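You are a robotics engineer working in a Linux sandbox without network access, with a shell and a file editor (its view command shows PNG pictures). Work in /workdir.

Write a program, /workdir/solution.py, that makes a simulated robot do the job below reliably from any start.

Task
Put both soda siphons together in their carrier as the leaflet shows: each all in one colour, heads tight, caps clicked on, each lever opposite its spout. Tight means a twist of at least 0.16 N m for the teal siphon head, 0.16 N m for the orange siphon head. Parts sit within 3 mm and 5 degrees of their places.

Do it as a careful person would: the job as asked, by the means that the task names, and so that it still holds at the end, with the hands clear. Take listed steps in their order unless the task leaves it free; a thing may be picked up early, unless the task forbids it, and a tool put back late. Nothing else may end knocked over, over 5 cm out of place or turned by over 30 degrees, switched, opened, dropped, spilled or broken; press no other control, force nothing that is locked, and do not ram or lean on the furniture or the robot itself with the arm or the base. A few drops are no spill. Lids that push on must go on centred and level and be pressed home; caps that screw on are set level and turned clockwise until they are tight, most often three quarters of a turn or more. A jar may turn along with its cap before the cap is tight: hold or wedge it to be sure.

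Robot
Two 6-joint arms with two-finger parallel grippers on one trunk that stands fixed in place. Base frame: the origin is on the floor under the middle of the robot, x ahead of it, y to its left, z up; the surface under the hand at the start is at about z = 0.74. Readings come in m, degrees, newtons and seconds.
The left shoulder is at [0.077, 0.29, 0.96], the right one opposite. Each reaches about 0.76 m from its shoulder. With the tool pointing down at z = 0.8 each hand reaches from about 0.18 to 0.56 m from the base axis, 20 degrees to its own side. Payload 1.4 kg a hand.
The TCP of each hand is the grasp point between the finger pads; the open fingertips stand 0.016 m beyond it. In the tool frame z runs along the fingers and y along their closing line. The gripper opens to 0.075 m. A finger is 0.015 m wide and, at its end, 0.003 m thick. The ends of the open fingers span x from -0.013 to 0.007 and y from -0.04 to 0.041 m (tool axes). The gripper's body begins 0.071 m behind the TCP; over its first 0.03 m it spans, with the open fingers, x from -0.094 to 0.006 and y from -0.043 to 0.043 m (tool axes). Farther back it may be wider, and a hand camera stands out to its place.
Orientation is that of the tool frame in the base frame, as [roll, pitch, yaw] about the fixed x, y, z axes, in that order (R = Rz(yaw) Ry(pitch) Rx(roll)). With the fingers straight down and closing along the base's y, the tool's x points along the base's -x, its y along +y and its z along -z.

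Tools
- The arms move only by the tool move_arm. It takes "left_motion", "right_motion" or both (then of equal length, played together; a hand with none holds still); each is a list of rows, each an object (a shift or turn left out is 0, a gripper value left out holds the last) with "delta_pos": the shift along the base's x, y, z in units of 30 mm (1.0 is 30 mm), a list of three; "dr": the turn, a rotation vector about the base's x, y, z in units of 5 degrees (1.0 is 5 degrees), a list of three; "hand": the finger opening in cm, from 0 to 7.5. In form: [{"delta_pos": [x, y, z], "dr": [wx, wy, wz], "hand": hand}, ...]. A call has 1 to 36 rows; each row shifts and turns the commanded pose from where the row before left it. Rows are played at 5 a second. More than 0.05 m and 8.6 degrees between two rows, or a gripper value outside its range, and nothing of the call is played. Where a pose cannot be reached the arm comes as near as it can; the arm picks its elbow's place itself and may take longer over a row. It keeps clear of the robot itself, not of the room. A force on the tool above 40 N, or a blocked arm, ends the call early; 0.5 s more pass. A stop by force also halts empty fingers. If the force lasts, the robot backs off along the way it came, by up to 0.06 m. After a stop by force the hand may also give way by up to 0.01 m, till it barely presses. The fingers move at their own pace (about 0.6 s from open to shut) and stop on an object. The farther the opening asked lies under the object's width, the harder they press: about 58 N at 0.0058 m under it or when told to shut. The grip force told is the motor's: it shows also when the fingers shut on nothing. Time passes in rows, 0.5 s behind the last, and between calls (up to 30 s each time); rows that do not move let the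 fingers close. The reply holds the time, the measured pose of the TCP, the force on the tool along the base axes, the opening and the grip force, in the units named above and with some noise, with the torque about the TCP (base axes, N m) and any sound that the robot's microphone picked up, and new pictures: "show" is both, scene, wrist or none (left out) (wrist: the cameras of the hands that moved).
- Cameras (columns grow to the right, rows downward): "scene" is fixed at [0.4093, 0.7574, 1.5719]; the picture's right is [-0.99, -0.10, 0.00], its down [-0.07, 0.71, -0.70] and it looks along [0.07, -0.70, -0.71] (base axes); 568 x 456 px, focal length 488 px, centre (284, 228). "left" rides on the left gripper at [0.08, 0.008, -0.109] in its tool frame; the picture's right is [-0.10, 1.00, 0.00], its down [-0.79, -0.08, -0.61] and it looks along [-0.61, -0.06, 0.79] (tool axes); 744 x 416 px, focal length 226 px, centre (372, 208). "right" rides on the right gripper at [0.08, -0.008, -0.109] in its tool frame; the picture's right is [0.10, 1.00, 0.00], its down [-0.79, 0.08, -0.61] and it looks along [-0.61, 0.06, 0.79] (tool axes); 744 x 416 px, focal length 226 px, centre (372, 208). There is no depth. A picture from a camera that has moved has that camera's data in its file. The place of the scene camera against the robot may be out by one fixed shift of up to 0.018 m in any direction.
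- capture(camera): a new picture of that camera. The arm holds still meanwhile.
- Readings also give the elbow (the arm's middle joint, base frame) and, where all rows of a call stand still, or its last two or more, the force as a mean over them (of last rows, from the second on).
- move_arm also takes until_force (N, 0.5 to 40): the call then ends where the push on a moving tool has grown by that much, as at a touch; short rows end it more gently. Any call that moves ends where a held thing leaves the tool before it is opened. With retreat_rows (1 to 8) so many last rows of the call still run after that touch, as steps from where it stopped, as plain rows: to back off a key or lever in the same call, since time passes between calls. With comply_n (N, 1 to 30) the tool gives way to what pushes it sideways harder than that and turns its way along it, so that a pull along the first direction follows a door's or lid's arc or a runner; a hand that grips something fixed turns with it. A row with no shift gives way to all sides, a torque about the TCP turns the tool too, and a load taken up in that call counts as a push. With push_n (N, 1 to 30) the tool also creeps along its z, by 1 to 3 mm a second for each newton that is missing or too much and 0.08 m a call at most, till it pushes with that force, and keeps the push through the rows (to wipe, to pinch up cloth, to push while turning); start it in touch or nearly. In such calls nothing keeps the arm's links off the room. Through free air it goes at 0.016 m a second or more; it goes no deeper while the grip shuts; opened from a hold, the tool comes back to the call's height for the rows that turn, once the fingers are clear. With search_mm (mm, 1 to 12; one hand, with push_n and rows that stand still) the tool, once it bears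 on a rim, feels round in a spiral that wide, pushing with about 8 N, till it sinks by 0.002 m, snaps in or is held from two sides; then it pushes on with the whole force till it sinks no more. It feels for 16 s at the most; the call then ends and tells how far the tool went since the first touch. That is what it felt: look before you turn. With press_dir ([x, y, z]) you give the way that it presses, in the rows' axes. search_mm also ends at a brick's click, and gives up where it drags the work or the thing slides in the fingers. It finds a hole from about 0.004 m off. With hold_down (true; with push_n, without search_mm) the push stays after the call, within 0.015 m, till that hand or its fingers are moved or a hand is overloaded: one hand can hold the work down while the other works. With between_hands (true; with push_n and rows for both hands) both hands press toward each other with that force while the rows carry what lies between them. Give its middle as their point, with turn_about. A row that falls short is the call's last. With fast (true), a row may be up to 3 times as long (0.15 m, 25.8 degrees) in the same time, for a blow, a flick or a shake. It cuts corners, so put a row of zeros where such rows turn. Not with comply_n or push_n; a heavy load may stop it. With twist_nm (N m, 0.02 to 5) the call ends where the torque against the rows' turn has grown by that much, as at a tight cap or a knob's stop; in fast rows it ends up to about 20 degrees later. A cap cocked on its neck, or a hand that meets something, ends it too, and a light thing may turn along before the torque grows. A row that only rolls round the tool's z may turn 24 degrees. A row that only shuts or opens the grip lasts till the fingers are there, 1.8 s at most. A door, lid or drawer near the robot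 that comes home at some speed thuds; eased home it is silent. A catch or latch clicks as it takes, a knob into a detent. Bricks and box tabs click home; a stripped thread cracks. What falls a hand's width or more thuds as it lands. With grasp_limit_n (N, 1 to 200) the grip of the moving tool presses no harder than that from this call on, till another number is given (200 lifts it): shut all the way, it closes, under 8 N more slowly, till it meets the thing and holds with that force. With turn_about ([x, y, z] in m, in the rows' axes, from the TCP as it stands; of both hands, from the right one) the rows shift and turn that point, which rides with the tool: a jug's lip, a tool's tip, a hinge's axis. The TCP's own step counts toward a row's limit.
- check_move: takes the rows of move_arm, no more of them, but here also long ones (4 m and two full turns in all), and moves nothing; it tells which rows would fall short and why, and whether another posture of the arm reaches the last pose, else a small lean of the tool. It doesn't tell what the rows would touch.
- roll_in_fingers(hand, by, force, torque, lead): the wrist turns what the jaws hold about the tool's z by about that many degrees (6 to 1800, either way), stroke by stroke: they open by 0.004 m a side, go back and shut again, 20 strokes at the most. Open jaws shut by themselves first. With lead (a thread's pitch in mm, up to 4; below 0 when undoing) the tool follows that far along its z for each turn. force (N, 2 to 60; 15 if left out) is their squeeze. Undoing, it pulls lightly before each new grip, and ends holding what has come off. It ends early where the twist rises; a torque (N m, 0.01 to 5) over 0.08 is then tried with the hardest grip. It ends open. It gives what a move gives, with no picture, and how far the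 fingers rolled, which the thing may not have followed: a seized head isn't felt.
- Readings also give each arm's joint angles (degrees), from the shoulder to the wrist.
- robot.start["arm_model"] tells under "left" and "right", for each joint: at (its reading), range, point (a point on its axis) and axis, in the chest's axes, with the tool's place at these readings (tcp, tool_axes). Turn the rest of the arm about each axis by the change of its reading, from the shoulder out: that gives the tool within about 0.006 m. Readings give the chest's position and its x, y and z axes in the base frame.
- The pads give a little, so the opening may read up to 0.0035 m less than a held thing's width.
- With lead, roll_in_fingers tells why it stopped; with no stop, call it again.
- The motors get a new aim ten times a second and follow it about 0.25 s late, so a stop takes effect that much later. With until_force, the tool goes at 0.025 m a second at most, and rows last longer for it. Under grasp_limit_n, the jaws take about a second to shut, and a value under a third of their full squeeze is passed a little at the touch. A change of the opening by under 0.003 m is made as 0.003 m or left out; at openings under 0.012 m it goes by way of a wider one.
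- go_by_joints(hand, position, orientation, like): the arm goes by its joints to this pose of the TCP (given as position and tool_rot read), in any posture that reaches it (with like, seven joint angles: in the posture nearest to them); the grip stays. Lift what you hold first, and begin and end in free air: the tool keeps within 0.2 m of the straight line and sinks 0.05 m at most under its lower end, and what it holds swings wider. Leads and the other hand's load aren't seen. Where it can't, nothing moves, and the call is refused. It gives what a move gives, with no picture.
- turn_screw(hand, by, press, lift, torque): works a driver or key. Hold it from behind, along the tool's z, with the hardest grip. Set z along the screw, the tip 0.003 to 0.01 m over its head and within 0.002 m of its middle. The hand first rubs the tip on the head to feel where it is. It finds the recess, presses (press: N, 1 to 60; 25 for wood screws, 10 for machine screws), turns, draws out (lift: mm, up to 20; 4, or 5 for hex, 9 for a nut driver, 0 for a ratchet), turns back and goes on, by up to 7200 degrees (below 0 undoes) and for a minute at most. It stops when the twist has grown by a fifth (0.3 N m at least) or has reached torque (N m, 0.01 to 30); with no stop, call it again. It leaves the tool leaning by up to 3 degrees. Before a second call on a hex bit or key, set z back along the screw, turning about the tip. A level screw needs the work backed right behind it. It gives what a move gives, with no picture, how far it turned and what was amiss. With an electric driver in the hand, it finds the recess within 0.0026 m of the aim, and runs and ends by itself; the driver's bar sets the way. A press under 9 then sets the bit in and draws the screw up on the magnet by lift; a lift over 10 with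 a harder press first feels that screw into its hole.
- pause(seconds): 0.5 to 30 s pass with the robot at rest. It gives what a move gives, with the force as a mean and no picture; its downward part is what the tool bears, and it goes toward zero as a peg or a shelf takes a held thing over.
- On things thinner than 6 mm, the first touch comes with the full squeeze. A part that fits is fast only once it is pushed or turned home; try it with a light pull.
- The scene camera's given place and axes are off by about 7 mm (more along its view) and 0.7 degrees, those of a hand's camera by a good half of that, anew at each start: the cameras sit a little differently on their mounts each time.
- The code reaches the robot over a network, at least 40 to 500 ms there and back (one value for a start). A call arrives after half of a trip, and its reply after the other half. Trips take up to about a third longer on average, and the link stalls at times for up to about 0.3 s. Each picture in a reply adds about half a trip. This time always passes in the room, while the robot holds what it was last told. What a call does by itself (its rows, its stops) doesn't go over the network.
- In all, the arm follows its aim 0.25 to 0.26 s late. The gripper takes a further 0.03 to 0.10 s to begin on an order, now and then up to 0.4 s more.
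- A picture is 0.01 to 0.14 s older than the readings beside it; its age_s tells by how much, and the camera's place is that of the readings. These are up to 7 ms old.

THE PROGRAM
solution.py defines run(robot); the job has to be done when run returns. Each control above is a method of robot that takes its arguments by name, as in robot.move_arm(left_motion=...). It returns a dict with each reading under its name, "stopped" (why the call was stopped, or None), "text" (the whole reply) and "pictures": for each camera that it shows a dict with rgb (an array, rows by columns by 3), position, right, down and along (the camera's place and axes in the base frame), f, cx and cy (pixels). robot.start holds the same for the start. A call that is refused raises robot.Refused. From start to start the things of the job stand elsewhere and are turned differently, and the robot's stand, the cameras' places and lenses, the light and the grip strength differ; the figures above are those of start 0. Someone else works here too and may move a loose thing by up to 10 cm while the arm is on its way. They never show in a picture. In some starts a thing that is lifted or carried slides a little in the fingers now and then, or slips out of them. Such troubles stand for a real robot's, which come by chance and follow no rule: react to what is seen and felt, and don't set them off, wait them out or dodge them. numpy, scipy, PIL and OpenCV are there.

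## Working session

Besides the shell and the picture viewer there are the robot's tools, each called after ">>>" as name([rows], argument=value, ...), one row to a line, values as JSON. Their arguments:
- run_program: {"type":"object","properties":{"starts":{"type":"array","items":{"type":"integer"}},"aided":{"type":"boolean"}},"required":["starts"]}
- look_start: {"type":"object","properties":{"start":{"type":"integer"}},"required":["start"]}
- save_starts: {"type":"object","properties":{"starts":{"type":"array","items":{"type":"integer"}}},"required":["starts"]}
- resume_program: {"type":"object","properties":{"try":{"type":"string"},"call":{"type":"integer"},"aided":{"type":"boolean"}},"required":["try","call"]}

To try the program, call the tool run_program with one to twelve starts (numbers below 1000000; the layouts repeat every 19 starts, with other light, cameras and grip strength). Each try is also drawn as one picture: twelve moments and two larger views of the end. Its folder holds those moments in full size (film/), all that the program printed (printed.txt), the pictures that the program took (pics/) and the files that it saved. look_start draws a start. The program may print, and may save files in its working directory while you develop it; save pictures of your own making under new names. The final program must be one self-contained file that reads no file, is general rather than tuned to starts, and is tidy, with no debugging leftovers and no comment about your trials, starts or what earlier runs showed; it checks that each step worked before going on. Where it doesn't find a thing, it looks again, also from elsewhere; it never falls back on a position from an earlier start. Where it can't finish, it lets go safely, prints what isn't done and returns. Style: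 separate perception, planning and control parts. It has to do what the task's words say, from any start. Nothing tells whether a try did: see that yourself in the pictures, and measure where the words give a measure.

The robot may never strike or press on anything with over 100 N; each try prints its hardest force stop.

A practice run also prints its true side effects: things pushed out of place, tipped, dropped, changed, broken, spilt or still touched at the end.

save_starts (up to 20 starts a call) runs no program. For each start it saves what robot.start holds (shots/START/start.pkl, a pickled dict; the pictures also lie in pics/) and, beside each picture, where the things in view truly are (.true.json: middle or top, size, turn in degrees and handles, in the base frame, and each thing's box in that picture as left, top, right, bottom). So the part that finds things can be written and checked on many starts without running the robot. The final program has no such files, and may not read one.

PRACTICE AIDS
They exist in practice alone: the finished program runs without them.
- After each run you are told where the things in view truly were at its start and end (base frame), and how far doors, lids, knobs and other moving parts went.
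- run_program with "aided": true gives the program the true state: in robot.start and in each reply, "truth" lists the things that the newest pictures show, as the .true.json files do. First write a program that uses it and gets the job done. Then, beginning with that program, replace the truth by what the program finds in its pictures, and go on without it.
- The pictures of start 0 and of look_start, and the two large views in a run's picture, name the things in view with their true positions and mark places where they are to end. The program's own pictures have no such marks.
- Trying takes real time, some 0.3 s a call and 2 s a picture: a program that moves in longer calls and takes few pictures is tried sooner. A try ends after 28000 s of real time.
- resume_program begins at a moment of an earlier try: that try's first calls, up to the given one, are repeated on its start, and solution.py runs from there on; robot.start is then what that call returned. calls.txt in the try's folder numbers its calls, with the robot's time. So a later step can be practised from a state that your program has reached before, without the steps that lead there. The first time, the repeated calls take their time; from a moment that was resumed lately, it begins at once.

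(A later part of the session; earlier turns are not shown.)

>>> run_program(starts=[223,242,261,280,209,210,211,213,214,215,216,218], aided=true)

```text
start 223: the program ran to its end; ended at 207 s after 120 calls; force stops 0; side effects: none; picture: runs/036_start223/film.png
truly, at the start (base frame, m): teal siphon bottle middle [0.387, 0.267, 0.817], turned -144.0 degrees; rubber neck seal middle [0.512, 0.048, 0.747], turned -26.0 degrees; dip tube middle [0.515, -0.305, 0.819], turned -77.0 degrees; brass valve pin middle [0.395, -0.373, 0.756], turned -103.0 degrees; orange siphon bottle middle [0.703, 0.208, 0.817], turned -178.0 degrees; rubber neck seal middle [0.352, 0.084, 0.747], turned 3.0 degrees; dip tube middle [0.529, -0.368, 0.819], turned -77.0 degrees; brass valve pin middle [0.449, -0.056, 0.756], turned 130.0 degrees; teal siphon head middle [0.417, -0.607, 0.756], turned -110.0 degrees; teal lever cap middle [0.474, -0.223, 0.754], turned -171.0 degrees; orange siphon head middle [0.318, -0.309, 0.756], turned -139.0 degrees; orange lever cap middle [0.761, -0.51, 0.754], turned -36.0 degrees; tube stand middle [0.522, -0.336, 0.769], turned -77.0 degrees; siphon carrier middle [0.6, -0.13, 0.762], turned -90.0 degrees
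truly, at the end (base frame, m): teal siphon bottle middle [0.387, 0.267, 0.817], turned -144.0 degrees; rubber neck seal middle [0.512, 0.048, 0.747], turned -26.0 degrees; dip tube middle [0.515, -0.305, 0.819], turned -77.0 degrees; orange siphon bottle middle [0.703, 0.208, 0.817], turned -178.0 degrees; rubber neck seal middle [0.352, 0.084, 0.747], turned 3.0 degrees; dip tube middle [0.302, -0.083, 0.746], turned -29.0 degrees; brass valve pin middle [0.449, -0.056, 0.756], turned 130.0 degrees; teal siphon head middle [0.417, -0.607, 0.756], turned -110.0 degrees; teal lever cap middle [0.474, -0.223, 0.754], turned -171.0 degrees; orange siphon head middle [0.318, -0.309, 0.756], turned -139.0 degrees; siphon carrier middle [0.6, -0.13, 0.762], turned -90.0 degrees; tube stand middle [0.522, -0.336, 0.769], turned -77.0 degrees; purple flavour sign middle [0.315, 0.755, 0.766], turned -90.0 degrees
action: 120 calls, 206 s, real 356 s, cpu 35 s, 362 MB

start 242: the program ran to its end; ended at 230 s after 120 calls; force stops 0; side effects: none; picture: runs/036_start242/film.png
truly, at the start (base frame, m): teal siphon bottle middle [0.387, 0.267, 0.817], turned -144.0 degrees; rubber neck seal middle [0.512, 0.048, 0.747], turned -26.0 degrees; dip tube middle [0.516, -0.305, 0.819], turned -77.0 degrees; brass valve pin middle [0.396, -0.373, 0.756], turned -103.0 degrees; orange siphon bottle middle [0.703, 0.208, 0.817], turned -178.0 degrees; rubber neck seal middle [0.352, 0.084, 0.747], turned 3.0 degrees; dip tube middle [0.53, -0.367, 0.819], turned -77.0 degrees; brass valve pin middle [0.449, -0.055, 0.756], turned 131.0 degrees; teal siphon head middle [0.418, -0.607, 0.756], turned -110.0 degrees; teal lever cap middle [0.474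, -0.223, 0.754], turned -170.0 degrees; orange siphon head middle [0.318, -0.309, 0.756], turned -139.0 degrees; orange lever cap middle [0.761, -0.509, 0.754], turned -36.0 degrees; tube stand middle [0.522, -0.336, 0.769], turned -77.0 degrees; purple flavour sign middle [0.315, 0.755, 0.766], turned -90.0 degrees; red flavour sign middle [0.265, 0.755, 0.766], turned -90.0 degrees; siphon carrier middle [0.6, -0.13, 0.762], turned -90.0 degrees
truly, at the end (base frame, m): teal siphon bottle middle [0.387, 0.267, 0.817], turned -144.0 degrees; rubber neck seal middle [0.512, 0.048, 0.747], turned -26.0 degrees; dip tube middle [0.515, -0.305, 0.819], turned -78.0 degrees; brass valve pin middle [0.396, -0.373, 0.756], turned -103.0 degrees; orange siphon bottle middle [0.703, 0.208, 0.817], turned -178.0 degrees; rubber neck seal middle [0.352, 0.084, 0.747], turned 3.0 degrees; dip tube middle [0.301, -0.075, 0.746], turned -89.0 degrees; brass valve pin middle [0.449, -0.055, 0.756], turned 131.0 degrees; teal lever cap middle [0.474, -0.223, 0.754], turned -170.0 degrees; orange siphon head middle [0.318, -0.309, 0.756], turned -139.0 degrees; orange lever cap middle [0.532, 0.187, 0.754], turned -29.0 degrees; siphon carrier middle [0.6, -0.13, 0.762], turned -90.0 degrees; tube stand middle [0.522, -0.336, 0.769], turned -77.0 degrees; purple flavour sign middle [0.315, 0.755, 0.766], turned -90.0 degrees; soda siphon leaflet middle [0.82, -0.126, 0.873], turned -81.0 degrees
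action: 120 calls, 229 s, real 382 s, cpu 35 s, 362 MB

start 261: the program ran to its end; ended at 263 s after 129 calls; force stops 0; side effects: none; picture: runs/036_start261/film.png
truly, at the start (base frame, m): teal siphon bottle middle [0.387, 0.267, 0.817], turned -144.0 degrees; rubber neck seal middle [0.512, 0.048, 0.747], turned -26.0 degrees; dip tube middle [0.515, -0.305, 0.819], turned -77.0 degrees; brass valve pin middle [0.395, -0.373, 0.756], turned -103.0 degrees; orange siphon bottle middle [0.703, 0.208, 0.817], turned -178.0 degrees; rubber neck seal middle [0.352, 0.084, 0.747], turned 3.0 degrees; dip tube middle [0.529, -0.368, 0.819], turned -77.0 degrees; brass valve pin middle [0.449, -0.056, 0.756], turned 130.0 degrees; teal siphon head middle [0.417, -0.607, 0.756], turned -110.0 degrees; teal lever cap middle [0.474, -0.223, 0.754], turned -171.0 degrees; orange siphon head middle [0.318, -0.309, 0.756], turned -139.0 degrees; orange lever cap middle [0.761, -0.51, 0.754], turned -36.0 degrees; tube stand middle [0.522, -0.336, 0.769], turned -77.0 degrees; siphon carrier middle [0.6, -0.13, 0.762], turned -90.0 degrees
truly, at the end (base frame, m): teal siphon bottle middle [0.387, 0.267, 0.817], turned -144.0 degrees; rubber neck seal middle [0.512, 0.048, 0.747], turned -26.0 degrees; dip tube middle [0.515, -0.305, 0.819], turned -78.0 degrees; brass valve pin middle [0.395, -0.373, 0.756], turned -103.0 degrees; orange siphon bottle middle [0.703, 0.208, 0.817], turned -178.0 degrees; rubber neck seal middle [0.352, 0.084, 0.747], turned 3.0 degrees; dip tube middle [0.296, -0.498, 0.746], turned -150.0 degrees; brass valve pin middle [0.449, -0.056, 0.756], turned 130.0 degrees; teal siphon head middle [0.417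, -0.607, 0.756], turned -110.0 degrees; teal lever cap middle [0.474, -0.223, 0.754], turned -171.0 degrees; orange siphon head middle [0.318, -0.309, 0.756], turned -139.0 degrees; orange lever cap middle [0.458, 0.157, 0.754], turned -29.0 degrees; tube stand middle [0.522, -0.336, 0.769], turned -78.0 degrees; purple flavour sign middle [0.315, 0.755, 0.766], turned -90.0 degrees
action: 129 calls, 262 s, real 425 s, cpu 36 s, 360 MB

start 280: the program ran to its end; ended at 238 s after 126 calls; force stops 0; side effects: none; picture: runs/036_start280/film.png
truly, at the start (base frame, m): teal siphon bottle middle [0.387, 0.267, 0.817], turned -144.0 degrees; rubber neck seal middle [0.512, 0.048, 0.747], turned -26.0 degrees; dip tube middle [0.515, -0.305, 0.819], turned -77.0 degrees; brass valve pin middle [0.395, -0.373, 0.756], turned -103.0 degrees; orange siphon bottle middle [0.703, 0.208, 0.817], turned -178.0 degrees; rubber neck seal middle [0.352, 0.084, 0.747], turned 3.0 degrees; dip tube middle [0.529, -0.368, 0.819], turned -77.0 degrees; brass valve pin middle [0.449, -0.056, 0.756], turned 130.0 degrees; teal siphon head middle [0.417, -0.607, 0.756], turned -110.0 degrees; teal lever cap middle [0.474, -0.223, 0.754], turned -171.0 degrees; orange siphon head middle [0.318, -0.309, 0.756], turned -139.0 degrees; orange lever cap middle [0.761, -0.51, 0.754], turned -36.0 degrees; tube stand middle [0.522, -0.336, 0.769], turned -77.0 degrees; siphon carrier middle [0.6, -0.13, 0.762], turned -90.0 degrees
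truly, at the end (base frame, m): teal siphon bottle middle [0.387, 0.267, 0.817], turned -144.0 degrees; rubber neck seal middle [0.512, 0.048, 0.747], turned -26.0 degrees; dip tube middle [0.516, -0.305, 0.819], turned -77.0 degrees; brass valve pin middle [0.395, -0.373, 0.756], turned -103.0 degrees; orange siphon bottle middle [0.703, 0.208, 0.817], turned -178.0 degrees; rubber neck seal middle [0.352, 0.084, 0.747], turned 3.0 degrees; dip tube middle [0.366, -0.146, 0.746], turned -90.0 degrees; brass valve pin middle [0.449, -0.056, 0.756], turned 130.0 degrees; teal siphon head middle [0.417, -0.607, 0.756], turned -110.0 degrees; teal lever cap middle [0.474, -0.223, 0.754], turned -171.0 degrees; orange siphon head middle [0.318, -0.309, 0.756], turned -139.0 degrees; orange lever cap middle [0.525, 0.189, 0.754], turned -29.0 degrees; siphon carrier middle [0.6, -0.13, 0.762], turned -90.0 degrees; tube stand middle [0.523, -0.336, 0.769], turned -77.0 degrees; soda siphon leaflet middle [0.82, -0.126, 0.873], turned -82.0 degrees; purple flavour sign middle [0.315, 0.755, 0.766], turned -90.0 degrees
action: 126 calls, 238 s, real 360 s, cpu 34 s, 367 MB

start 209: the program ran to its end; ended at 300 s after 169 calls; force stops 0; side effects: none; picture: runs/036_start209/film.png
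truly, at the start (base frame, m): teal siphon bottle middle [0.461, 0.403, 0.817], turned -59.0 degrees; rubber neck seal middle [0.484, 0.303, 0.747], turned 65.0 degrees; dip tube middle [0.479, -0.183, 0.819], turned -115.0 degrees; brass valve pin middle [0.449, 0.036, 0.756], turned 96.0 degrees; orange siphon bottle middle [0.564, 0.221, 0.817], turned 79.0 degrees; rubber neck seal middle [0.41, 0.047, 0.747], turned 91.0 degrees; dip tube middle [0.452, -0.241, 0.819], turned -115.0 degrees; brass valve pin middle [0.545, -0.345, 0.756], turned 4.0 degrees; teal siphon head middle [0.625, -0.257, 0.756], turned 91.0 degrees; teal lever cap middle [0.635, -0.171, 0.754], turned 176.0 degrees; orange siphon head middle [0.687, -0.354, 0.756], turned 22.0 degrees; orange lever cap middle [0.454, -0.34, 0.754], turned 94.0 degrees; siphon carrier middle [0.55, 0.02, 0.762], turned -90.0 degrees; tube stand middle [0.466, -0.212, 0.769], turned -115.0 degrees
truly, at the end (base frame, m): teal siphon bottle middle [0.461, 0.403, 0.817], turned -59.0 degrees; rubber neck seal middle [0.302, 0.434, 0.747], turned 94.0 degrees; dip tube middle [0.479, -0.183, 0.819], turned -115.0 degrees; brass valve pin middle [0.324, -0.134, 0.747], turned 50.0 degrees; orange siphon bottle middle [0.564, 0.221, 0.817], turned 79.0 degrees; rubber neck seal middle [0.41, 0.047, 0.747], turned 91.0 degrees; dip tube middle [0.452, -0.24, 0.819], turned -115.0 degrees; brass valve pin middle [0.545, -0.345, 0.756], turned 4.0 degrees; teal siphon head middle [0.625, -0.257, 0.756], turned 91.0 degrees; teal lever cap middle [0.296, -0.497, 0.754], turned 29.0 degrees; orange siphon head middle [0.687, -0.354, 0.756], turned 22.0 degrees; orange lever cap middle [0.454, -0.34, 0.754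], turned 94.0 degrees; tube stand middle [0.466, -0.212, 0.769], turned -115.0 degrees
Setback: the teal cap has slipped out of the fingers
Setback: the brass pin has slipped out of the fingers
Setback: the red seal has slipped out of the fingers
action: 169 calls, 300 s, real 438 s, cpu 39 s, 345 MB

start 210: the program ran to its end; ended at 331 s after 170 calls; force stops 0; side effects: none; picture: runs/036_start210/film.png
truly, at the start (base frame, m): teal siphon bottle middle [0.526, 0.494, 0.817], turned 115.0 degrees; rubber neck seal middle [0.458, 0.333, 0.747], turned -131.0 degrees; dip tube middle [0.599, -0.089, 0.819], turned -98.0 degrees; brass valve pin middle [0.387, -0.023, 0.756], turned -84.0 degrees; orange siphon bottle middle [0.337, 0.138, 0.817], turned -58.0 degrees; rubber neck seal middle [0.405, 0.263, 0.747], turned 148.0 degrees; dip tube middle [0.59, -0.152, 0.819], turned -98.0 degrees; brass valve pin middle [0.498, 0.24, 0.756], turned -63.0 degrees; teal siphon head middle [0.481, 0.023, 0.756], turned 12.0 degrees; teal lever cap middle [0.482, 0.118, 0.754], turned -131.0 degrees; orange siphon head middle [0.283, -0.196, 0.756], turned -145.0 degrees; orange lever cap middle [0.413, -0.091, 0.754], turned 161.0 degrees; siphon carrier middle [0.6, 0.17, 0.762], turned -90.0 degrees
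truly, at the end (base frame, m): teal siphon bottle middle [0.526, 0.494, 0.817], turned 115.0 degrees; rubber neck seal middle [0.464, 0.161, 0.747], turned -10.0 degrees; dip tube middle [0.599, -0.089, 0.819], turned -98.0 degrees; brass valve pin middle [0.387, -0.023, 0.756], turned -84.0 degrees; orange siphon bottle middle [0.337, 0.138, 0.817], turned -58.0 degrees; rubber neck seal middle [0.405, 0.263, 0.747], turned 148.0 degrees; dip tube middle [0.59, -0.152, 0.819], turned -98.0 degrees; brass valve pin middle [0.291, -0.064, 0.747], turned -144.0 degrees; teal siphon head middle [0.481, 0.023, 0.756], turned 12.0 degrees; teal lever cap middle [0.428, 0.434, 0.754], turned -90.0 degrees; orange siphon head middle [0.283, -0.196, 0.756], turned -145.0 degrees; orange lever cap middle [0.413, -0.091, 0.754], turned 161.0 degrees; siphon carrier middle [0.6, 0.17, 0.762], turned -90.0 degrees; tube stand middle [0.594, -0.121, 0.769], turned -98.0 degrees; soda siphon leaflet middle [0.864, 0.212, 0.873], turned -110.0 degrees
Setback: the teal cap has slipped out of the fingers
Setback: the teal cap is nowhere to be seen
Setback: the brass pin has slipped out of the fingers
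Setback: the red seal has slipped out of the fingers
action: 170 calls, 331 s, real 439 s, cpu 35 s, 346 MB

start 211: the program ran to its end; ended at 346 s after 174 calls; force stops 0; side effects: none; picture: runs/036_start211/film.png
truly, at the start (base frame, m): teal siphon bottle middle [0.41, 0.137, 0.817], turned 29.0 degrees; rubber neck seal middle [0.279, -0.048, 0.747], turned 179.0 degrees; dip tube middle [0.438, -0.241, 0.819], turned -94.0 degrees; brass valve pin middle [0.566, -0.286, 0.756], turned -85.0 degrees; orange siphon bottle middle [0.628, 0.259, 0.817], turned 171.0 degrees; rubber neck seal middle [0.255, 0.195, 0.747], turned -103.0 degrees; dip tube middle [0.433, -0.305, 0.819], turned -94.0 degrees; brass valve pin middle [0.611, -0.312, 0.756], turned -25.0 degrees; teal siphon head middle [0.438, -0.394, 0.756], turned 9.0 degrees; teal lever cap middle [0.336, -0.254, 0.754], turned 14.0 degrees; orange siphon head middle [0.301, -0.406, 0.756], turned -91.0 degrees; orange lever cap middle [0.469, -0.488, 0.754], turned -168.0 degrees; tube stand middle [0.435, -0.273, 0.769], turned -94.0 degrees; siphon carrier middle [0.55, -0.08, 0.762], turned -90.0 degrees
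truly, at the end (base frame, m): teal siphon bottle middle [0.41, 0.137, 0.817], turned 29.0 degrees; rubber neck seal middle [0.301, -0.081, 0.752], turned 60.0 degrees; brass valve pin middle [0.402, -0.107, 0.747], turned -32.0 degrees; orange siphon bottle middle [0.628, 0.259, 0.817], turned 171.0 degrees; rubber neck seal middle [0.255, 0.195, 0.747], turned -103.0 degrees; dip tube middle [0.433, -0.305, 0.819], turned -94.0 degrees; brass valve pin middle [0.611, -0.312, 0.756], turned -25.0 degrees; teal siphon head middle [0.438, -0.394, 0.756], turned 9.0 degrees; teal lever cap middle [0.298, -0.186, 0.754], turned -179.0 degrees; orange siphon head middle [0.301, -0.406, 0.756], turned -91.0 degrees; orange lever cap middle [0.469, -0.488, 0.754], turned -168.0 degrees; tube stand middle [0.435, -0.273, 0.769], turned -94.0 degrees; siphon carrier middle [0.55, -0.08, 0.762], turned -90.0 degrees
Setback: the teal cap has slipped out of the fingers
Setback: the brass pin has slipped out of the fingers
Setback: stopped in row 8 (right hand): the held thing left the tool; the commanded pose is now the measured one
Setback: the red seal has slipped out of the fingers
action: 174 calls, 346 s, real 495 s, cpu 38 s, 346 MB

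start 213: the program ran to its end; ended at 316 s after 165 calls; force stops 0; side effects: none; picture: runs/036_start213/film.png
truly, at the start (base frame, m): teal siphon bottle middle [0.426, 0.13, 0.817], turned 154.0 degrees; rubber neck seal middle [0.472, 0.248, 0.747], turned -75.0 degrees; dip tube middle [0.468, -0.203, 0.819], turned -81.0 degrees; brass valve pin middle [0.284, -0.326, 0.756], turned -143.0 degrees; orange siphon bottle middle [0.597, 0.193, 0.817], turned -86.0 degrees; rubber neck seal middle [0.403, -0.125, 0.747], turned 164.0 degrees; dip tube middle [0.478, -0.266, 0.819], turned -81.0 degrees; brass valve pin middle [0.321, -0.104, 0.756], turned 125.0 degrees; teal siphon head middle [0.281, -0.191, 0.756], turned -138.0 degrees; teal lever cap middle [0.411, -0.016, 0.754], turned -11.0 degrees; orange siphon head middle [0.506, -0.535, 0.756], turned -70.0 degrees; orange lever cap middle [0.577, -0.334, 0.754], turned -132.0 degrees; tube stand middle [0.473, -0.235, 0.769], turned -81.0 degrees; siphon carrier middle [0.55, -0.03, 0.762], turned -90.0 degrees
truly, at the end (base frame, m): teal siphon bottle middle [0.426, 0.13, 0.817], turned 154.0 degrees; rubber neck seal middle [0.299, 0.204, 0.747], turned -32.0 degrees; dip tube middle [0.468, -0.203, 0.819], turned -81.0 degrees; brass valve pin middle [0.394, -0.417, 0.747], turned 146.0 degrees; orange siphon bottle middle [0.597, 0.193, 0.817], turned -86.0 degrees; rubber neck seal middle [0.403, -0.125, 0.747], turned 164.0 degrees; dip tube middle [0.478, -0.266, 0.819], turned -81.0 degrees; orange siphon head middle [0.506, -0.535, 0.756], turned -70.0 degrees; orange lever cap middle [0.577, -0.334, 0.754], turned -132.0 degrees; tube stand middle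 [0.473, -0.235, 0.769], turned -81.0 degrees; siphon carrier middle [0.55, -0.03, 0.762], turned -90.0 degrees
Setback: the teal cap has slipped out of the fingers
Setback: the brass pin has slipped out of the fingers
Setback: the red seal has slipped out of the fingers
action: 165 calls, 316 s, real 446 s, cpu 41 s, 350 MB

start 214: the program ran to its end; ended at 351 s after 185 calls; force stops 0; side effects: none; picture: runs/036_start214/film.png
truly, at the start (base frame, m): teal siphon bottle middle [0.321, 0.178, 0.817], turned 81.0 degrees; rubber neck seal middle [0.62, 0.263, 0.747], turned -106.0 degrees; dip tube middle [0.486, -0.11, 0.819], turned -90.0 degrees; brass valve pin middle [0.51, 0.122, 0.756], turned -146.0 degrees; orange siphon bottle middle [0.499, 0.335, 0.817], turned -110.0 degrees; rubber neck seal middle [0.493, 0.244, 0.747], turned 115.0 degrees; dip tube middle [0.486, -0.174, 0.819], turned -90.0 degrees; brass valve pin middle [0.525, -0.266, 0.756], turned -128.0 degrees; teal siphon head middle [0.384, -0.197, 0.756], turned 138.0 degrees; teal lever cap middle [0.644, -0.152, 0.754], turned -108.0 degrees; orange siphon head middle [0.468, -0.327, 0.756], turned -176.0 degrees; orange lever cap middle [0.471, 0.037, 0.754], turned 43.0 degrees; tube stand middle [0.486, -0.142, 0.769], turned -90.0 degrees; siphon carrier middle [0.6, 0.07, 0.762], turned -90.0 degrees
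truly, at the end (base frame, m): teal siphon bottle middle [0.321, 0.178, 0.817], turned 81.0 degrees; rubber neck seal middle [0.62, 0.263, 0.747], turned -106.0 degrees; dip tube middle [0.486, -0.11, 0.819], turned -90.0 degrees; brass valve pin middle [0.51, 0.122, 0.756], turned -146.0 degrees; orange siphon bottle middle [0.499, 0.335, 0.817], turned -110.0 degrees; rubber neck seal middle [0.344, 0.013, 0.747], turned -160.0 degrees; dip tube middle [0.486, -0.174, 0.819], turned -90.0 degrees; brass valve pin middle [0.289, -0.113, 0.747], turned -70.0 degrees; teal siphon head middle [0.384, -0.197, 0.756], turned 138.0 degrees; orange lever cap middle [0.471, 0.037, 0.754], turned 43.0 degrees; tube stand middle [0.486, -0.142, 0.769], turned -90.0 degrees; siphon carrier middle [0.6, 0.07, 0.762], turned -90.0 degrees
Setback: the teal cap has slipped out of the fingers
Setback: the brass pin has slipped out of the fingers
Setback: the red seal has slipped out of the fingers
action: 185 calls, 351 s, real 485 s, cpu 49 s, 384 MB

start 215: the program ran to its end; ended at 573 s after 307 calls; force stops 0; side effects: none; picture: runs/036_start215/film.png
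truly, at the start (base frame, m): teal siphon bottle middle [0.504, 0.135, 0.817], turned 48.0 degrees; rubber neck seal middle [0.331, 0.07, 0.747], turned -35.0 degrees; dip tube middle [0.39, -0.304, 0.819], turned -94.0 degrees; brass valve pin middle [0.355, -0.167, 0.756], turned 117.0 degrees; orange siphon bottle middle [0.279, 0.155, 0.817], turned 113.0 degrees; rubber neck seal middle [0.413, -0.18, 0.747], turned 92.0 degrees; dip tube middle [0.385, -0.368, 0.819], turned -94.0 degrees; brass valve pin middle [0.465, -0.329, 0.756], turned 170.0 degrees; teal siphon head middle [0.281, -0.544, 0.756], turned 134.0 degrees; teal lever cap middle [0.533, -0.308, 0.754], turned -82.0 degrees; orange siphon head middle [0.478, -0.559, 0.756], turned 17.0 degrees; orange lever cap middle [0.624, -0.394, 0.754], turned 172.0 degrees; tube stand middle [0.387, -0.336, 0.769], turned -94.0 degrees; siphon carrier middle [0.5, -0.13, 0.762], turned -90.0 degrees
truly, at the end (base frame, m): teal siphon bottle middle [0.504, 0.135, 0.817], turned 48.0 degrees; rubber neck seal middle [0.312, 0.418, 0.747], turned 55.0 degrees; dip tube middle [0.313, -0.05, 0.746], turned -60.0 degrees; brass valve pin middle [0.307, -0.176, 0.747], turned 151.0 degrees; orange siphon bottle middle [0.279, 0.155, 0.817], turned 113.0 degrees; rubber neck seal middle [0.413, -0.18, 0.747], turned 92.0 degrees; dip tube middle [0.381, -0.472, 0.746], turned -58.0 degrees; brass valve pin middle [0.465, -0.329, 0.756], turned 170.0 degrees; teal lever cap middle [0.545, -0.456, 0.754], turned -120.0 degrees; tube stand middle [0.389, -0.335, 0.769], turned -94.0 degrees; siphon carrier middle [0.5, -0.13, 0.762], turned -90.0 degrees; yellow sauce pot middle [0.372, 0.752, 0.761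], turned -90.0 degrees; purple flavour sign middle [0.215, 0.755, 0.766], turned -90.0 degrees; red flavour sign middle [0.165, 0.755, 0.766], turned -90.0 degrees; red sauce pot middle [0.372, 0.832, 0.761], turned -90.0 degrees; sign holder middle [0.19, 0.83, 0.747], turned -90.0 degrees
Setback: the right hand can't reach there
Setback: the right hand can't reach there
Setback: the teal cap has slipped out of the fingers
Setback: the brass pin has slipped out of the fingers
Setback: the red seal has slipped out of the fingers
action: 307 calls, 573 s, real 855 s, cpu 77 s, 380 MB

start 216: the program ran to its end; ended at 339 s after 163 calls; force stops 0; side effects: none; picture: runs/036_start216/film.png
truly, at the start (base frame, m): teal siphon bottle middle [0.661, 0.285, 0.817], turned 161.0 degrees; rubber neck seal middle [0.42, 0.181, 0.747], turned 4.0 degrees; dip tube middle [0.453, -0.297, 0.819], turned -79.0 degrees; brass valve pin middle [0.397, -0.212, 0.756], turned -176.0 degrees; orange siphon bottle middle [0.377, 0.267, 0.817], turned 59.0 degrees; rubber neck seal middle [0.469, 0.107, 0.747], turned 71.0 degrees; dip tube middle [0.465, -0.36, 0.819], turned -79.0 degrees; brass valve pin middle [0.513, 0.159, 0.756], turned -99.0 degrees; teal siphon head middle [0.399, -0.451, 0.756], turned 67.0 degrees; teal lever cap middle [0.639, -0.373, 0.754], turned -109.0 degrees; orange siphon head middle [0.287, -0.202, 0.756], turned 140.0 degrees; orange lever cap middle [0.639, -0.464, 0.754], turned 30.0 degrees; siphon carrier middle [0.55, -0.08, 0.762], turned -90.0 degrees; tube stand middle [0.459, -0.328, 0.769], turned -79.0 degrees
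truly, at the end (base frame, m): teal siphon bottle middle [0.661, 0.285, 0.817], turned 161.0 degrees; rubber neck seal middle [0.42, 0.181, 0.747], turned 4.0 degrees; dip tube middle [0.453, -0.297, 0.819], turned -79.0 degrees; brass valve pin middle [0.397, -0.212, 0.756], turned -176.0 degrees; orange siphon bottle middle [0.377, 0.267, 0.817], turned 59.0 degrees; rubber neck seal middle [0.301, 0.424, 0.747], turned 162.0 degrees; dip tube middle [0.465, -0.36, 0.819], turned -79.0 degrees; brass valve pin middle [0.525, 0.229, 0.747], turned -59.0 degrees; teal siphon head middle [0.399, -0.451, 0.756], turned 67.0 degrees; teal lever cap middle [0.376, 0.036, 0.754], turned -2.0 degrees; orange siphon head middle [0.287, -0.202, 0.756], turned 140.0 degrees; orange lever cap middle [0.639, -0.464, 0.754], turned 30.0 degrees; tube stand middle [0.459, -0.328, 0.769], turned -79.0 degrees; yellow sauce pot middle [0.422, 0.802, 0.761], turned -90.0 degrees
Setback: the teal cap has slipped out of the fingers
Setback: the brass pin has slipped out of the fingers
Setback: the red seal has slipped out of the fingers
action: 163 calls, 338 s, real 460 s, cpu 36 s, 350 MB

start 218: the program ran to its end; ended at 302 s after 178 calls; force stops 0; side effects: none; picture: runs/036_start218/film.png
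truly, at the start (base frame, m): teal siphon bottle middle [0.367, 0.195, 0.817], turned 176.0 degrees; rubber neck seal middle [0.5, 0.16, 0.747], turned -10.0 degrees; dip tube middle [0.494, -0.119, 0.819], turned -92.0 degrees; brass valve pin middle [0.487, 0.043, 0.756], turned 86.0 degrees; orange siphon bottle middle [0.61, 0.33, 0.817], turned -28.0 degrees; rubber neck seal middle [0.386, 0.413, 0.747], turned -69.0 degrees; dip tube middle [0.492, -0.183, 0.819], turned -92.0 degrees; brass valve pin middle [0.562, -0.146, 0.756], turned -77.0 degrees; teal siphon head middle [0.614, -0.264, 0.756], turned -165.0 degrees; teal lever cap middle [0.433, -0.04, 0.754], turned -70.0 degrees; orange siphon head middle [0.55, -0.38, 0.756], turned -56.0 degrees; orange lever cap middle [0.319, -0.149, 0.754], turned 114.0 degrees; siphon carrier middle [0.6, 0.07, 0.762], turned -90.0 degrees; tube stand middle [0.493, -0.151, 0.769], turned -92.0 degrees
truly, at the end (base frame, m): teal siphon bottle middle [0.367, 0.195, 0.817], turned 176.0 degrees; rubber neck seal middle [0.506, 0.428, 0.747], turned -9.0 degrees; dip tube middle [0.494, -0.119, 0.819], turned -92.0 degrees; brass valve pin middle [0.487, 0.043, 0.756], turned 86.0 degrees; orange siphon bottle middle [0.61, 0.33, 0.817], turned -28.0 degrees; rubber neck seal middle [0.386, 0.413, 0.747], turned -69.0 degrees; dip tube middle [0.492, -0.183, 0.819], turned -92.0 degrees; brass valve pin middle [0.402, -0.32, 0.747], turned 84.0 degrees; teal siphon head middle [0.614, -0.264, 0.756], turned -165.0 degrees; teal lever cap middle [0.371, -0.007, 0.754], turned -30.0 degrees; orange siphon head middle [0.55, -0.38, 0.756], turned -56.0 degrees; orange lever cap middle [0.319, -0.149, 0.754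], turned 114.0 degrees; tube stand middle [0.493, -0.151, 0.769], turned -92.0 degrees; siphon carrier middle [0.6, 0.07, 0.762], turned -90.0 degrees
Setback: the teal cap has slipped out of the fingers
Setback: the brass pin has slipped out of the fingers
Setback: the red seal isn't where it was
Setback: the red seal has slipped out of the fingers
action: 178 calls, 302 s, real 439 s, cpu 42 s, 343 MB
```

```bash
cd /workdir && grep -v "look \|find \|trial\| run \| trim " runs/036_start215/log.txt | sed -n '/FOUND/,/DROPPING/p' | cut -c1-220 | head -70; echo; sed -n '/DROPPING teal cap/,/NOW/p' runs/036_start210/log.txt | grep -v " run \| trim \|watch" | cut -c1-220 | head -50
```

```text
  41  104.0   FOUND edge -0.774 vs -0.769 pleaflet[ 0.74  -0.102] wcarrier[ 0.493 -0.129] tbottle[0.494 0.138] obottle[0.268 0.156] bstand[ 0.382 -0.337] wtube[ 0.384 -0.305] wtube[ 0.38  -0.369] thead[ 0.277 -0.548] ohe
  41  104.0 TRUTH brass valve pin [0.355, -0.167, 0.756] yaw 117.0 tilt 0 [0.74, 0.772] {}
  41  104.0 TRUTH brass valve pin [0.465, -0.329, 0.756] yaw 170.0 tilt 0 [0.74, 0.772] {}
  41  104.0 STEP clear_the_way
  41  104.0   take_anyhow brass pin
  41  104.0     rake brass pin at [ 0.74 -0.2   0.76] [ 1. -0.  0.]
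  41  104.0       take white tube right lean 60 at [ 0.38 -0.31  0.75] q [ 10. -15. 160. -23. -24. -15.]
  51  131.3         fingers (0, 20) 16.5
  68  154.4       SETBACK the right hand can't reach there
  68  154.4 STEP clear_the_way
  68  154.4   recover 
  70  160.0   put_aside 
  70  160.0     set_down white tube right lean 74 at [ 0.26 -0.21  0.74] q [41. 53. 83. 54. -1. 17.]
  78  174.9       fingers (0.0325,) 32.5
  80  177.2   take_anyhow brass pin
  80  177.2     rake brass pin at [ 0.74 -0.21  0.76] [ 1. -0.  0.]
  80  177.2       take white tube right lean 60 at [ 0.38 -0.37  0.75] q [  1. -14. 158. -21. -29. -19.]
  89  201.6         fingers (0, 20) 16.8
 106  225.6       SETBACK the right hand can't reach there
 106  225.6 STEP clear_the_way
 106  225.6   recover 
 108  230.8   put_aside 
 108  230.8     set_down white tube right lean 79 at [ 0.31 -0.51  0.74] q [-15.  55.  77.  52.  -3.  43.]
 116  244.3       fingers (0.032799999999999996,) 32.8
 118  246.6   take_anyhow brass pin
 118  246.6     rake brass pin at [ 0.74 -0.21  0.76] [ 1.   -0.01  0.  ]
 118  246.6       take white tube right lean 83 at [ 0.26 -0.21  0.74] q [40. 45. 97. 42.  1. 19.]
 128  270.4         fingers (0, 20) 16.8
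 145  296.2       search brass pin
 148  296.2         watch left
 148  296.2         watching False from [-545.14  582.24  352.31]
 149  296.2         watch left
 149  296.2         watching False from [-545.27  582.22  352.3 ]
 150  296.2         watch left
 150  296.2         watching False from [-545.41  582.2   352.29]
 151  296.2         watch left
 151  296.2         watching False from [-545.48  582.19  352.28]
 154  305.1         look_closer [ 0.35 -0.17  0.76] [0. 0. 1.]
 154  305.1           watch left
 155  311.1           watching True from [-106.04  183.23  109.45]
 156  311.1           watch left
 157  315.6           watching True from [-44.27 136.11 121.99]
 158  315.6         closer True [ 0.35 -0.17  0.76] [0. 0. 1.]
 158  315.6       put_aside 
 158  315.6         set_down white tube right lean 104 at [ 0.24 -0.09  0.74] q [ 43.  40. 102.  19.  -1. -14.]
 160  319.0           park left
 167  338.8           fingers (0.032799999999999996,) 32.8
 169  341.1       look_closer [ 0.35 -0.17  0.76] [0. 0. 1.]
 169  341.1         watch right
 170  346.6         watching True from [-34.52 103.02 155.89]
 171  346.6         watch right
 172  349.5         watching True from [-72.06  79.95 154.43]
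 173  349.5       closer True [ 0.35 -0.17  0.76] [0. 0. 1.]
 173  349.5     raked to [ 0.35 -0.17  0.76] [0. 0. 1.]
 173  349.5 STEP action
 173  349.5   TRUTH teal lever cap [0.533, -0.308, 0.754] yaw -82.0 tilt 0 [0.74, 0.767] {}
 173  349.5   TRUTH orange lever cap [0.624, -0.394, 0.754] yaw 172.0 tilt 0 [0.74, 0.767] {}
 173  349.5   take_anyhow teal cap
 173  349.5     take teal cap right lean 8 at [ 0.51 -0.31  0.74] q [-3. 55. 75. 41.  1. -4.]
 181  364.7       fingers (0, 25) 32.8
 183  367.0     DROPPING teal cap

  34   85.5     DROPPING teal cap
  36   90.0     fingers (0.042800000000000005,) 42.9
  37   93.5     fingers (0, 20) 0.0
  37   93.5     SETBACK the teal cap has slipped out of the fingers
  37   93.5 STEP action
  37   93.5   recover 
  39   97.1     fingers (0.042800000000000005,) 42.9
  39   97.1   search teal cap
  40   97.1     look scene cam 0.2mm 0.01deg wcarrier:227/99 tbottle:156/99 obottle:107/99 bstand:74/99 wtube:39/99 ohead:68/98 rseal:42/99 rseal:40/99 bpin:34/99 bpin:27/99
  41   97.1     look left cam 0.8mm 0.07deg wcarrier:738/99 obottle:148/97 bstand:98/99 thead:250/98 ohead:74/99^1.0 ocap:131/99 bpin:129/98 bpin:123/99
  42   97.1     look right cam 0.8mm 0.25deg wcarrier:254/97^3.3 bstand:271/99^2.4 wtube:130/98^2.4 wtube:128/98^2.2
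  42   97.1     find teal cap ['0.61/90', '0.60/90', '0.60/0', '0.60/90', '0.60/90', '0.58/180', '0.58/90', '0.57/90'] [0.47 0.12 0.76]
  42   97.1     trial 0.23 [0.87 0.5  0.  ]
  42   97.1     trial 0.25 [-0. -1.  0.]
  42   97.1     trial 0.66 [0. 0. 1.]
  42   97.1     trial 0.24 [0.26 0.97 0.  ]
  42   97.1     trial 0.25 [0. 1. 0.]
  42   97.1     trial 0.33 [ 0.  0. -1.]
  42   97.1     trial 0.23 [ 0.97 -0.26  0.  ]
  42   97.1     trial 0.26 [-0.26 -0.97  0.  ]
  42   97.1     look_closer [0.49 0.11 0.75] [0. 0. 1.]
  44  105.2       look left cam 2.5mm 0.17deg wcarrier:485/99^3.0 tbottle:122/99^2.3 obottle:392/97^2.7 bstand:385/99^3.4 wtube:247/99^3.4 wtube:296/99^3.4 thead:460/98^2.9 bpin:111/98^2.6
  46  114.3       look left cam 2.4mm 0.17deg wcarrier:511/99^2.3 obottle:689/99^2.2 bstand:367/99^2.5 wtube:389/99^2.6 wtube:327/99^2.7 thead:184/99^2.2 ocap:39/99^2.3 bpin:78/99^2.2
  46  114.3       find teal cap [] None
  46  114.3     closer False [0.49 0.11 0.75] [0. 0. 1.]
  46  114.3     SETBACK the teal cap is nowhere to be seen
  46  114.3 STEP action
  46  114.3   recover 
  47  117.4   search teal cap
  48  117.4     look scene cam 0.2mm 0.01deg wcarrier:227/99 tbottle:156/99 obottle:109/99 bstand:117/99 wtube:60/99 wtube:54/99 thead:52/98 ohead:68/99 rseal:42/99 rseal:40/99 bpin:34/99 bpin:32/99
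  49  117.4     look left cam 0.2mm 0.02deg wcarrier:507/98 obottle:682/99 bstand:367/99 wtube:389/99 wtube:330/99 thead:184/99 ocap:39/99 bpin:78/99
  50  117.4     look right cam 0.3mm 0.05deg wcarrier:254/97 bstand:271/99 wtube:134/98 wtube:126/98
  50  117.4     find teal cap ['0.62/0', '0.61/90', '0.61/90', '0.59/90', '0.57/90', '0.57/90', '0.57/180', '0.53/90'] [0.49 0.17 0.74]
  50  117.4     trial 0.74 [0. 0. 1.]
  50  117.4     trial 0.27 [-0.97 -0.26  0.  ]
  50  117.4     trial 0.28 [0.97 0.26 0.  ]
  50  117.4     trial 0.31 [1. 0. 0.]
  50  117.4     trial 0.25 [-0.26  0.97  0.  ]
  50  117.4     trial 0.33 [ 0.97 -0.26  0.  ]
  50  117.4     trial 0.21 [ 0.  0. -1.]
  50  117.4     trial 0.29 [-0.5   0.87  0.  ]
  50  117.4     look_closer [0.49 0.16 0.75] [0. 0. 1.]
  52  124.8       look left cam 2.1mm 0.06deg wcarrier:783/99^1.9 obottle:502/99^2.1 bstand:74/99^1.9 wtube:110/99^1.9 wtube:93/99^1.9 thead:194/98^2.0 ohead:99/99^2.2 ocap:42/99^2.0 bpin:212/98^2.0 bpin:76/98^2.1
  54  129.0       look left cam 0.9mm 0.12deg wcarrier:690/97^1.2 obottle:75/98 bstand:206/99^1.4 wtube:141/99^1.4 wtube:142/99^1.4 thead:262/98^1.1 ocap:122/99^1.1 bpin:111/99^1.0 bpin:124/99^1.0
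  54  129.0       find teal cap ['0.71/0', '0.69/90', '0.68/90', '0.68/90', '0.67/90', '0.66/180', '0.65/90', '0.64/90', '0.62/90', '0.61/90', '0.61/90', '0.60/90', '0.59/90'] [0.48 0.17 0.74]
  54  129.0       trial 0.78 [0. 0. 1.]
  54  129.0       trial 0.17 [1. 0. 0.]
  54  129.0       trial 0.20 [0.97 0.26 0.  ]
  54  129.0       trial 0.18 [ 0.97 -0.26  0.  ]
  54  129.0       trial 0.15 [-0.97 -0.26  0.  ]
```

```bash
cd /workdir && grep -h "closer" runs/036_*/log.txt | cut -c12-120 | paste - - | head -50
```

```text
     look_closer [ 0.56 -0.17  0.75] [ 0. -0. -1.]	     closer True [ 0.56 -0.17  0.75] [ 0. -0. -1.]
     look_closer [0.46 0.03 0.75] [ 0.56 -0.82  0.09]	     closer True [0.46 0.03 0.75] [ 0.57 -0.81  0.11]
     look_closer [0.48 0.31 0.75] [0. 0. 1.]	     closer True [0.48 0.31 0.75] [0. 0. 1.]
     look_closer [0.49 0.11 0.75] [0. 0. 1.]	     closer False [0.49 0.11 0.75] [0. 0. 1.]
     look_closer [0.49 0.16 0.75] [0. 0. 1.]	     closer True [0.49 0.16 0.75] [0. 0. 1.]
     look_closer [0.5  0.23 0.75] [0.93 0.35 0.14]	     closer True [0.5  0.23 0.75] [0.93 0.34 0.12]
     look_closer [0.46 0.33 0.75] [0. 0. 1.]	     closer True [0.46 0.33 0.75] [0. 0. 1.]
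     look_closer [ 0.28 -0.25  0.75] [ 0.  0. -1.]	     closer True [ 0.28 -0.25  0.75] [ 0.  0. -1.]
     look_closer [ 0.49 -0.4   0.75] [ 0.97 -0.2   0.16]	     closer True [ 0.49 -0.4   0.75] [ 0.97 -0.21  0.14]
     look_closer [ 0.28 -0.03  0.75] [0.68 0.73 0.01]	     closer True [ 0.28 -0.03  0.75] [0.7  0.72 0.  ]
     look_closer [ 0.28 -0.04  0.75] [0.71 0.71 0.01]	     closer True [ 0.28 -0.03  0.75] [0.7  0.71 0.  ]
     look_closer [ 0.41 -0.03  0.75] [0. 0. 1.]	     closer True [ 0.41 -0.03  0.75] [0. 0. 1.]
     look_closer [ 0.3  -0.34  0.75] [ 0.88 -0.47  0.12]	     closer True [ 0.3  -0.34  0.75] [ 0.88 -0.46  0.15]
     look_closer [0.47 0.25 0.75] [0. 0. 1.]	     closer True [0.47 0.25 0.75] [0. 0. 1.]
     look_closer [ 0.71 -0.12  0.75] [-0.77 -0.63  0.  ]	     closer True [ 0.7  -0.12  0.75] [ 0. -0. -1.]
     look_closer [ 0.51 -0.27  0.75] [-0.99 -0.11  0.09]	     closer True [ 0.51 -0.27  0.75] [-0.99 -0.11  0.09]
     look_closer [0.5  0.24 0.75] [0. 0. 1.]	     closer True [0.5  0.24 0.75] [0. 0. 1.]
         look_closer [ 0.35 -0.17  0.76] [0. 0. 1.]	         closer True [ 0.35 -0.17  0.76] [0. 0. 1.]
       look_closer [ 0.35 -0.17  0.76] [0. 0. 1.]	       closer True [ 0.35 -0.17  0.76] [0. 0. 1.]
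     look_closer [ 0.53 -0.33  0.75] [0. 0. 1.]	     closer True [ 0.53 -0.33  0.75] [0. 0. 1.]
     look_closer [ 0.36 -0.16  0.75] [0.92 0.39 0.09]	     closer True [ 0.36 -0.16  0.75] [0.92 0.39 0.08]
     look_closer [0.32 0.07 0.75] [0. 0. 1.]	     closer True [0.32 0.07 0.75] [0. 0. 1.]
     look_closer [ 0.55 -0.34  0.75] [ 0. -0. -1.]	     closer True [ 0.55 -0.34  0.75] [ 0. -0. -1.]
     look_closer [0.48 0.17 0.75] [-0.97  0.21  0.1 ]	     closer True [0.48 0.17 0.75] [-0.97  0.2   0.1 ]
     look_closer [0.47 0.11 0.75] [0. 0. 1.]	     closer True [0.47 0.11 0.75] [0. 0. 1.]
     look_closer [ 0.34 -0.1   0.75] [ 0. -0. -1.]	     closer True [ 0.33 -0.09  0.75] [ 0.  0. -1.]
     look_closer [ 0.57 -0.16  0.75] [-0.31 -0.95  0.08]	     closer True [ 0.57 -0.16  0.75] [-0.31 -0.95  0.07]
     look_closer [0.45 0.13 0.75] [0. 0. 1.]	     closer True [0.45 0.13 0.75] [0. 0. 1.]
     look_closer [0.45 0.13 0.75] [0. 0. 1.]	     closer True [0.45 0.13 0.75] [0. 0. 1.]
         look_closer [ 0.69 -0.48  0.75] [0. 0. 1.]	         closer True [ 0.69 -0.48  0.75] [0. 0. 1.]
       look_closer [ 0.69 -0.48  0.75] [0. 0. 1.]	       closer True [ 0.69 -0.48  0.75] [0. 0. 1.]
         look_closer [ 0.69 -0.48  0.75] [ 0.  0. -1.]	         closer True [ 0.69 -0.49  0.75] [0. 0. 1.]
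       look_closer [ 0.69 -0.49  0.75] [0. 0. 1.]	       closer True [ 0.69 -0.49  0.75] [0. 0. 1.]
         look_closer [ 0.7  -0.48  0.75] [0. 0. 1.]	         closer True [ 0.68 -0.49  0.75] [-0.95 -0.33  0.01]
       look_closer [ 0.68 -0.49  0.75] [-0.95 -0.33  0.01]	       closer True [ 0.69 -0.48  0.75] [0. 0. 1.]
         look_closer [ 0.71 -0.49  0.75] [0. 0. 1.]	         closer True [ 0.69 -0.49  0.75] [-0.96 -0.27  0.01]
       look_closer [ 0.69 -0.49  0.75] [-0.96 -0.27  0.01]	       closer True [ 0.71 -0.49  0.75] [0. 0. 1.]
```

```bash
cd /workdir && sed -n '1,/FOUND/p' runs/036_start215/log.txt | grep -v " run " | cut -c1-250 | tail -45; sed -n '/STEP clear_the_way/,/SETBACK/p' runs/036_start215/log.txt | grep "look" | head -12 | cut -c1-250
```

```text
  26   52.2     look right cam 1.3mm 0.29deg wcarrier:319/99^2.5
  26   52.2     look right cam 1.0mm 0.17deg wcarrier:195/96^1.2 bstand:207/99 wtube:108/99 wtube:110/98
  26   52.2     look scene cam 2.4mm 0.13deg wcarrier:524/98 tbottle:232/99 obottle:271/99 bstand:214/99 wtube:110/98 wtube:108/99
  26   52.2     find teal head ['0.43/90', '0.39/90', '0.38/90', '0.35/90', '0.33/90', '0.31/90', '0.30/90', '0.30/90', '0.28/90'] [ 0.27 -0.58  0.76]
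  26   52.2     trial 0.00 [0.71 0.71 0.  ]
  26   52.2     trial 0.00 [0.87 0.5  0.  ]
  26   52.2     trial 0.00 [0.5  0.87 0.  ]
  26   52.2     trial 0.00 [-0.87 -0.5   0.  ]
  26   52.2     trial 0.00 [ 0.5  -0.87  0.  ]
  26   52.2     trial 0.00 [ 0.26 -0.97  0.  ]
  26   52.2     trial 0.00 [-0.26 -0.97  0.  ]
  26   52.2     trial 0.00 [-0.97 -0.26  0.  ]
  26   52.2     trial 0.00 [-1.  0.  0.]
  26   52.2     find orange head ['0.21/90', '0.19/90', '0.18/90', '0.17/90', '0.16/90', '0.14/90', '0.14/90'] [ 0.45 -0.54  0.76]
  26   52.2     find teal cap ['0.69/0'] [ 0.52 -0.31  0.74]
  26   52.2     find orange cap ['0.59/0'] [ 0.62 -0.38  0.74]
  26   52.2     find red seal ['0.72/0', '0.72/0'] [ 0.41 -0.18  0.74]
  26   52.2     trial 0.61 [0. 0. 1.]
  26   52.2     trial 0.83 [0. 0. 1.]
  26   52.2     find red seal ['0.72/0'] [ 0.41 -0.18  0.74]
  26   52.2     find brass pin ['0.52/0', '0.34/0'] [ 0.46 -0.32  0.74]
  26   52.2     trial 0.58 [0. 0. 1.]
  26   52.2     trial 0.69 [0. 0. 1.]
  26   52.2     find brass pin ['0.52/0'] [ 0.46 -0.32  0.74]
  28   70.4     look left cam 1.1mm 0.27deg wcarrier:334/96^2.0 tbottle:177/99^1.3 obottle:271/99^1.4 rseal:64/99^1.6
  28   70.4     find orange head [] None
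  30   75.3     look left cam 2.8mm 0.17deg wcarrier:661/99^3.8 tbottle:259/99^3.5 tcap:71/99^4.1 ocap:98/99^4.4
  30   75.3     find orange head [] None
  32   81.2     look left cam 0.0mm 0.00deg 
  32   81.2     find orange head [] None
  34   84.3     look left cam 0.1mm 0.04deg 
  34   84.3     find orange head [] None
  34   84.3     park left
  37   94.3     look right cam 0.8mm 0.20deg wcarrier:559/96^1.0 obottle:64/99^1.1 bstand:118/99 wtube:50/97 rseal:45/98 rseal:66/97 MISSED:brass pin
  37   94.3     find orange head [] None
  37   94.3     find brass pin ['0.25/0'] [ 0.74 -0.2   0.74]
  39   99.2     look right cam 0.6mm 0.13deg wcarrier:558/98 tbottle:298/98^1.0 ocap:66/99^1.3
  39   99.2     find orange head [] None
  41  104.0     look right cam 1.0mm 0.23deg wcarrier:476/98 tcap:98/99 ocap:58/99
  41  104.0     find orange head ['0.38/90', '0.37/90', '0.32/90', '0.30/90'] [ 0.46 -0.59  0.76]
  41  104.0     trial 0.50 [0. 1. 0.]
  41  104.0     trial 0.68 [ 0.26 -0.97  0.  ]
  41  104.0     trial 0.67 [-0. -1.  0.]
  41  104.0     trial 0.50 [0.26 0.97 0.  ]
  41  104.0   FOUND edge -0.774 vs -0.769 pleaflet[ 0.74  -0.102] wcarrier[ 0.493 -0.129] tbottle[0.494 0.138] obottle[0.268 0.156] bstand[ 0.382 -0.337] wtube[ 0.384 -0.305] wtube[ 0.38  -0.369] thead[ 0.277 -0.548] ohead[ 0.448 -0.569] tcap[ 0.528 
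  45  122.0         look right cam 2.5mm 0.08deg wcarrier:302/99^2.7 wtube:214/99^4.1 wtube:213/98^3.7 ohead:119/97^3.1 tcap:48/99^2.8
  48  126.1         look right cam 3.0mm 0.22deg wcarrier:491/98^3.3 bstand:195/99^3.5 wtube:381/99^3.8 wtube:344/99^3.7 ohead:231/98^3.6 tcap:84/99^3.5 ocap:40/89^3.8
  53  134.2         look right cam 1.4mm 0.26deg wcarrier:309/99^2.1 wtube:385/99 wtube:207/97^1.9 ohead:145/97^2.1 tcap:60/99^2.1 ocap:38/67^2.4
  57  144.0       look right cam 0.0mm 0.00deg wtube:385/98
  58  144.0       look scene cam 0.4mm 0.02deg wcarrier:531/98 tbottle:226/99 obottle:275/99 bstand:221/99 wtube:116/98^6.0 wtube:88/99 tcap:60/99 ocap:56/99 rseal:72/99 rseal:64/99 bpin:44/99
  67  154.4       look right cam 0.1mm 0.00deg wtube:344/95
  68  154.4       look scene cam 0.2mm 0.01deg wcarrier:531/98 tbottle:226/99 obottle:275/99 bstand:221/99 wtube:126/99^10.6 wtube:52/99 tcap:60/99 ocap:56/99 rseal:72/99 rseal:64/99 bpin:44/99
  74  169.5       look right cam 0.8mm 0.19deg wcarrier:870/98 obottle:73/99^1.2 wtube:382/97^5.4 rseal:162/99
  76  172.4       look right cam 0.5mm 0.11deg wcarrier:809/98 obottle:40/99 wtube:399/98^2.1 rseal:214/99
  80  177.2       look right cam 0.7mm 0.06deg wcarrier:902/98 obottle:54/99 wtube:385/98^1.0 rseal:156/99
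  84  193.4         look right cam 0.7mm 0.07deg wcarrier:116/99 wtube:222/99^1.8 ohead:185/98 ocap:87/99
  87  197.6         look right cam 1.7mm 0.09deg wcarrier:386/99^1.9 bstand:285/99^1.3 wtube:373/99^1.5 ohead:202/98^2.0 tcap:92/99^2.0 ocap:86/99^2.1 bpin:34/99^1.8
```

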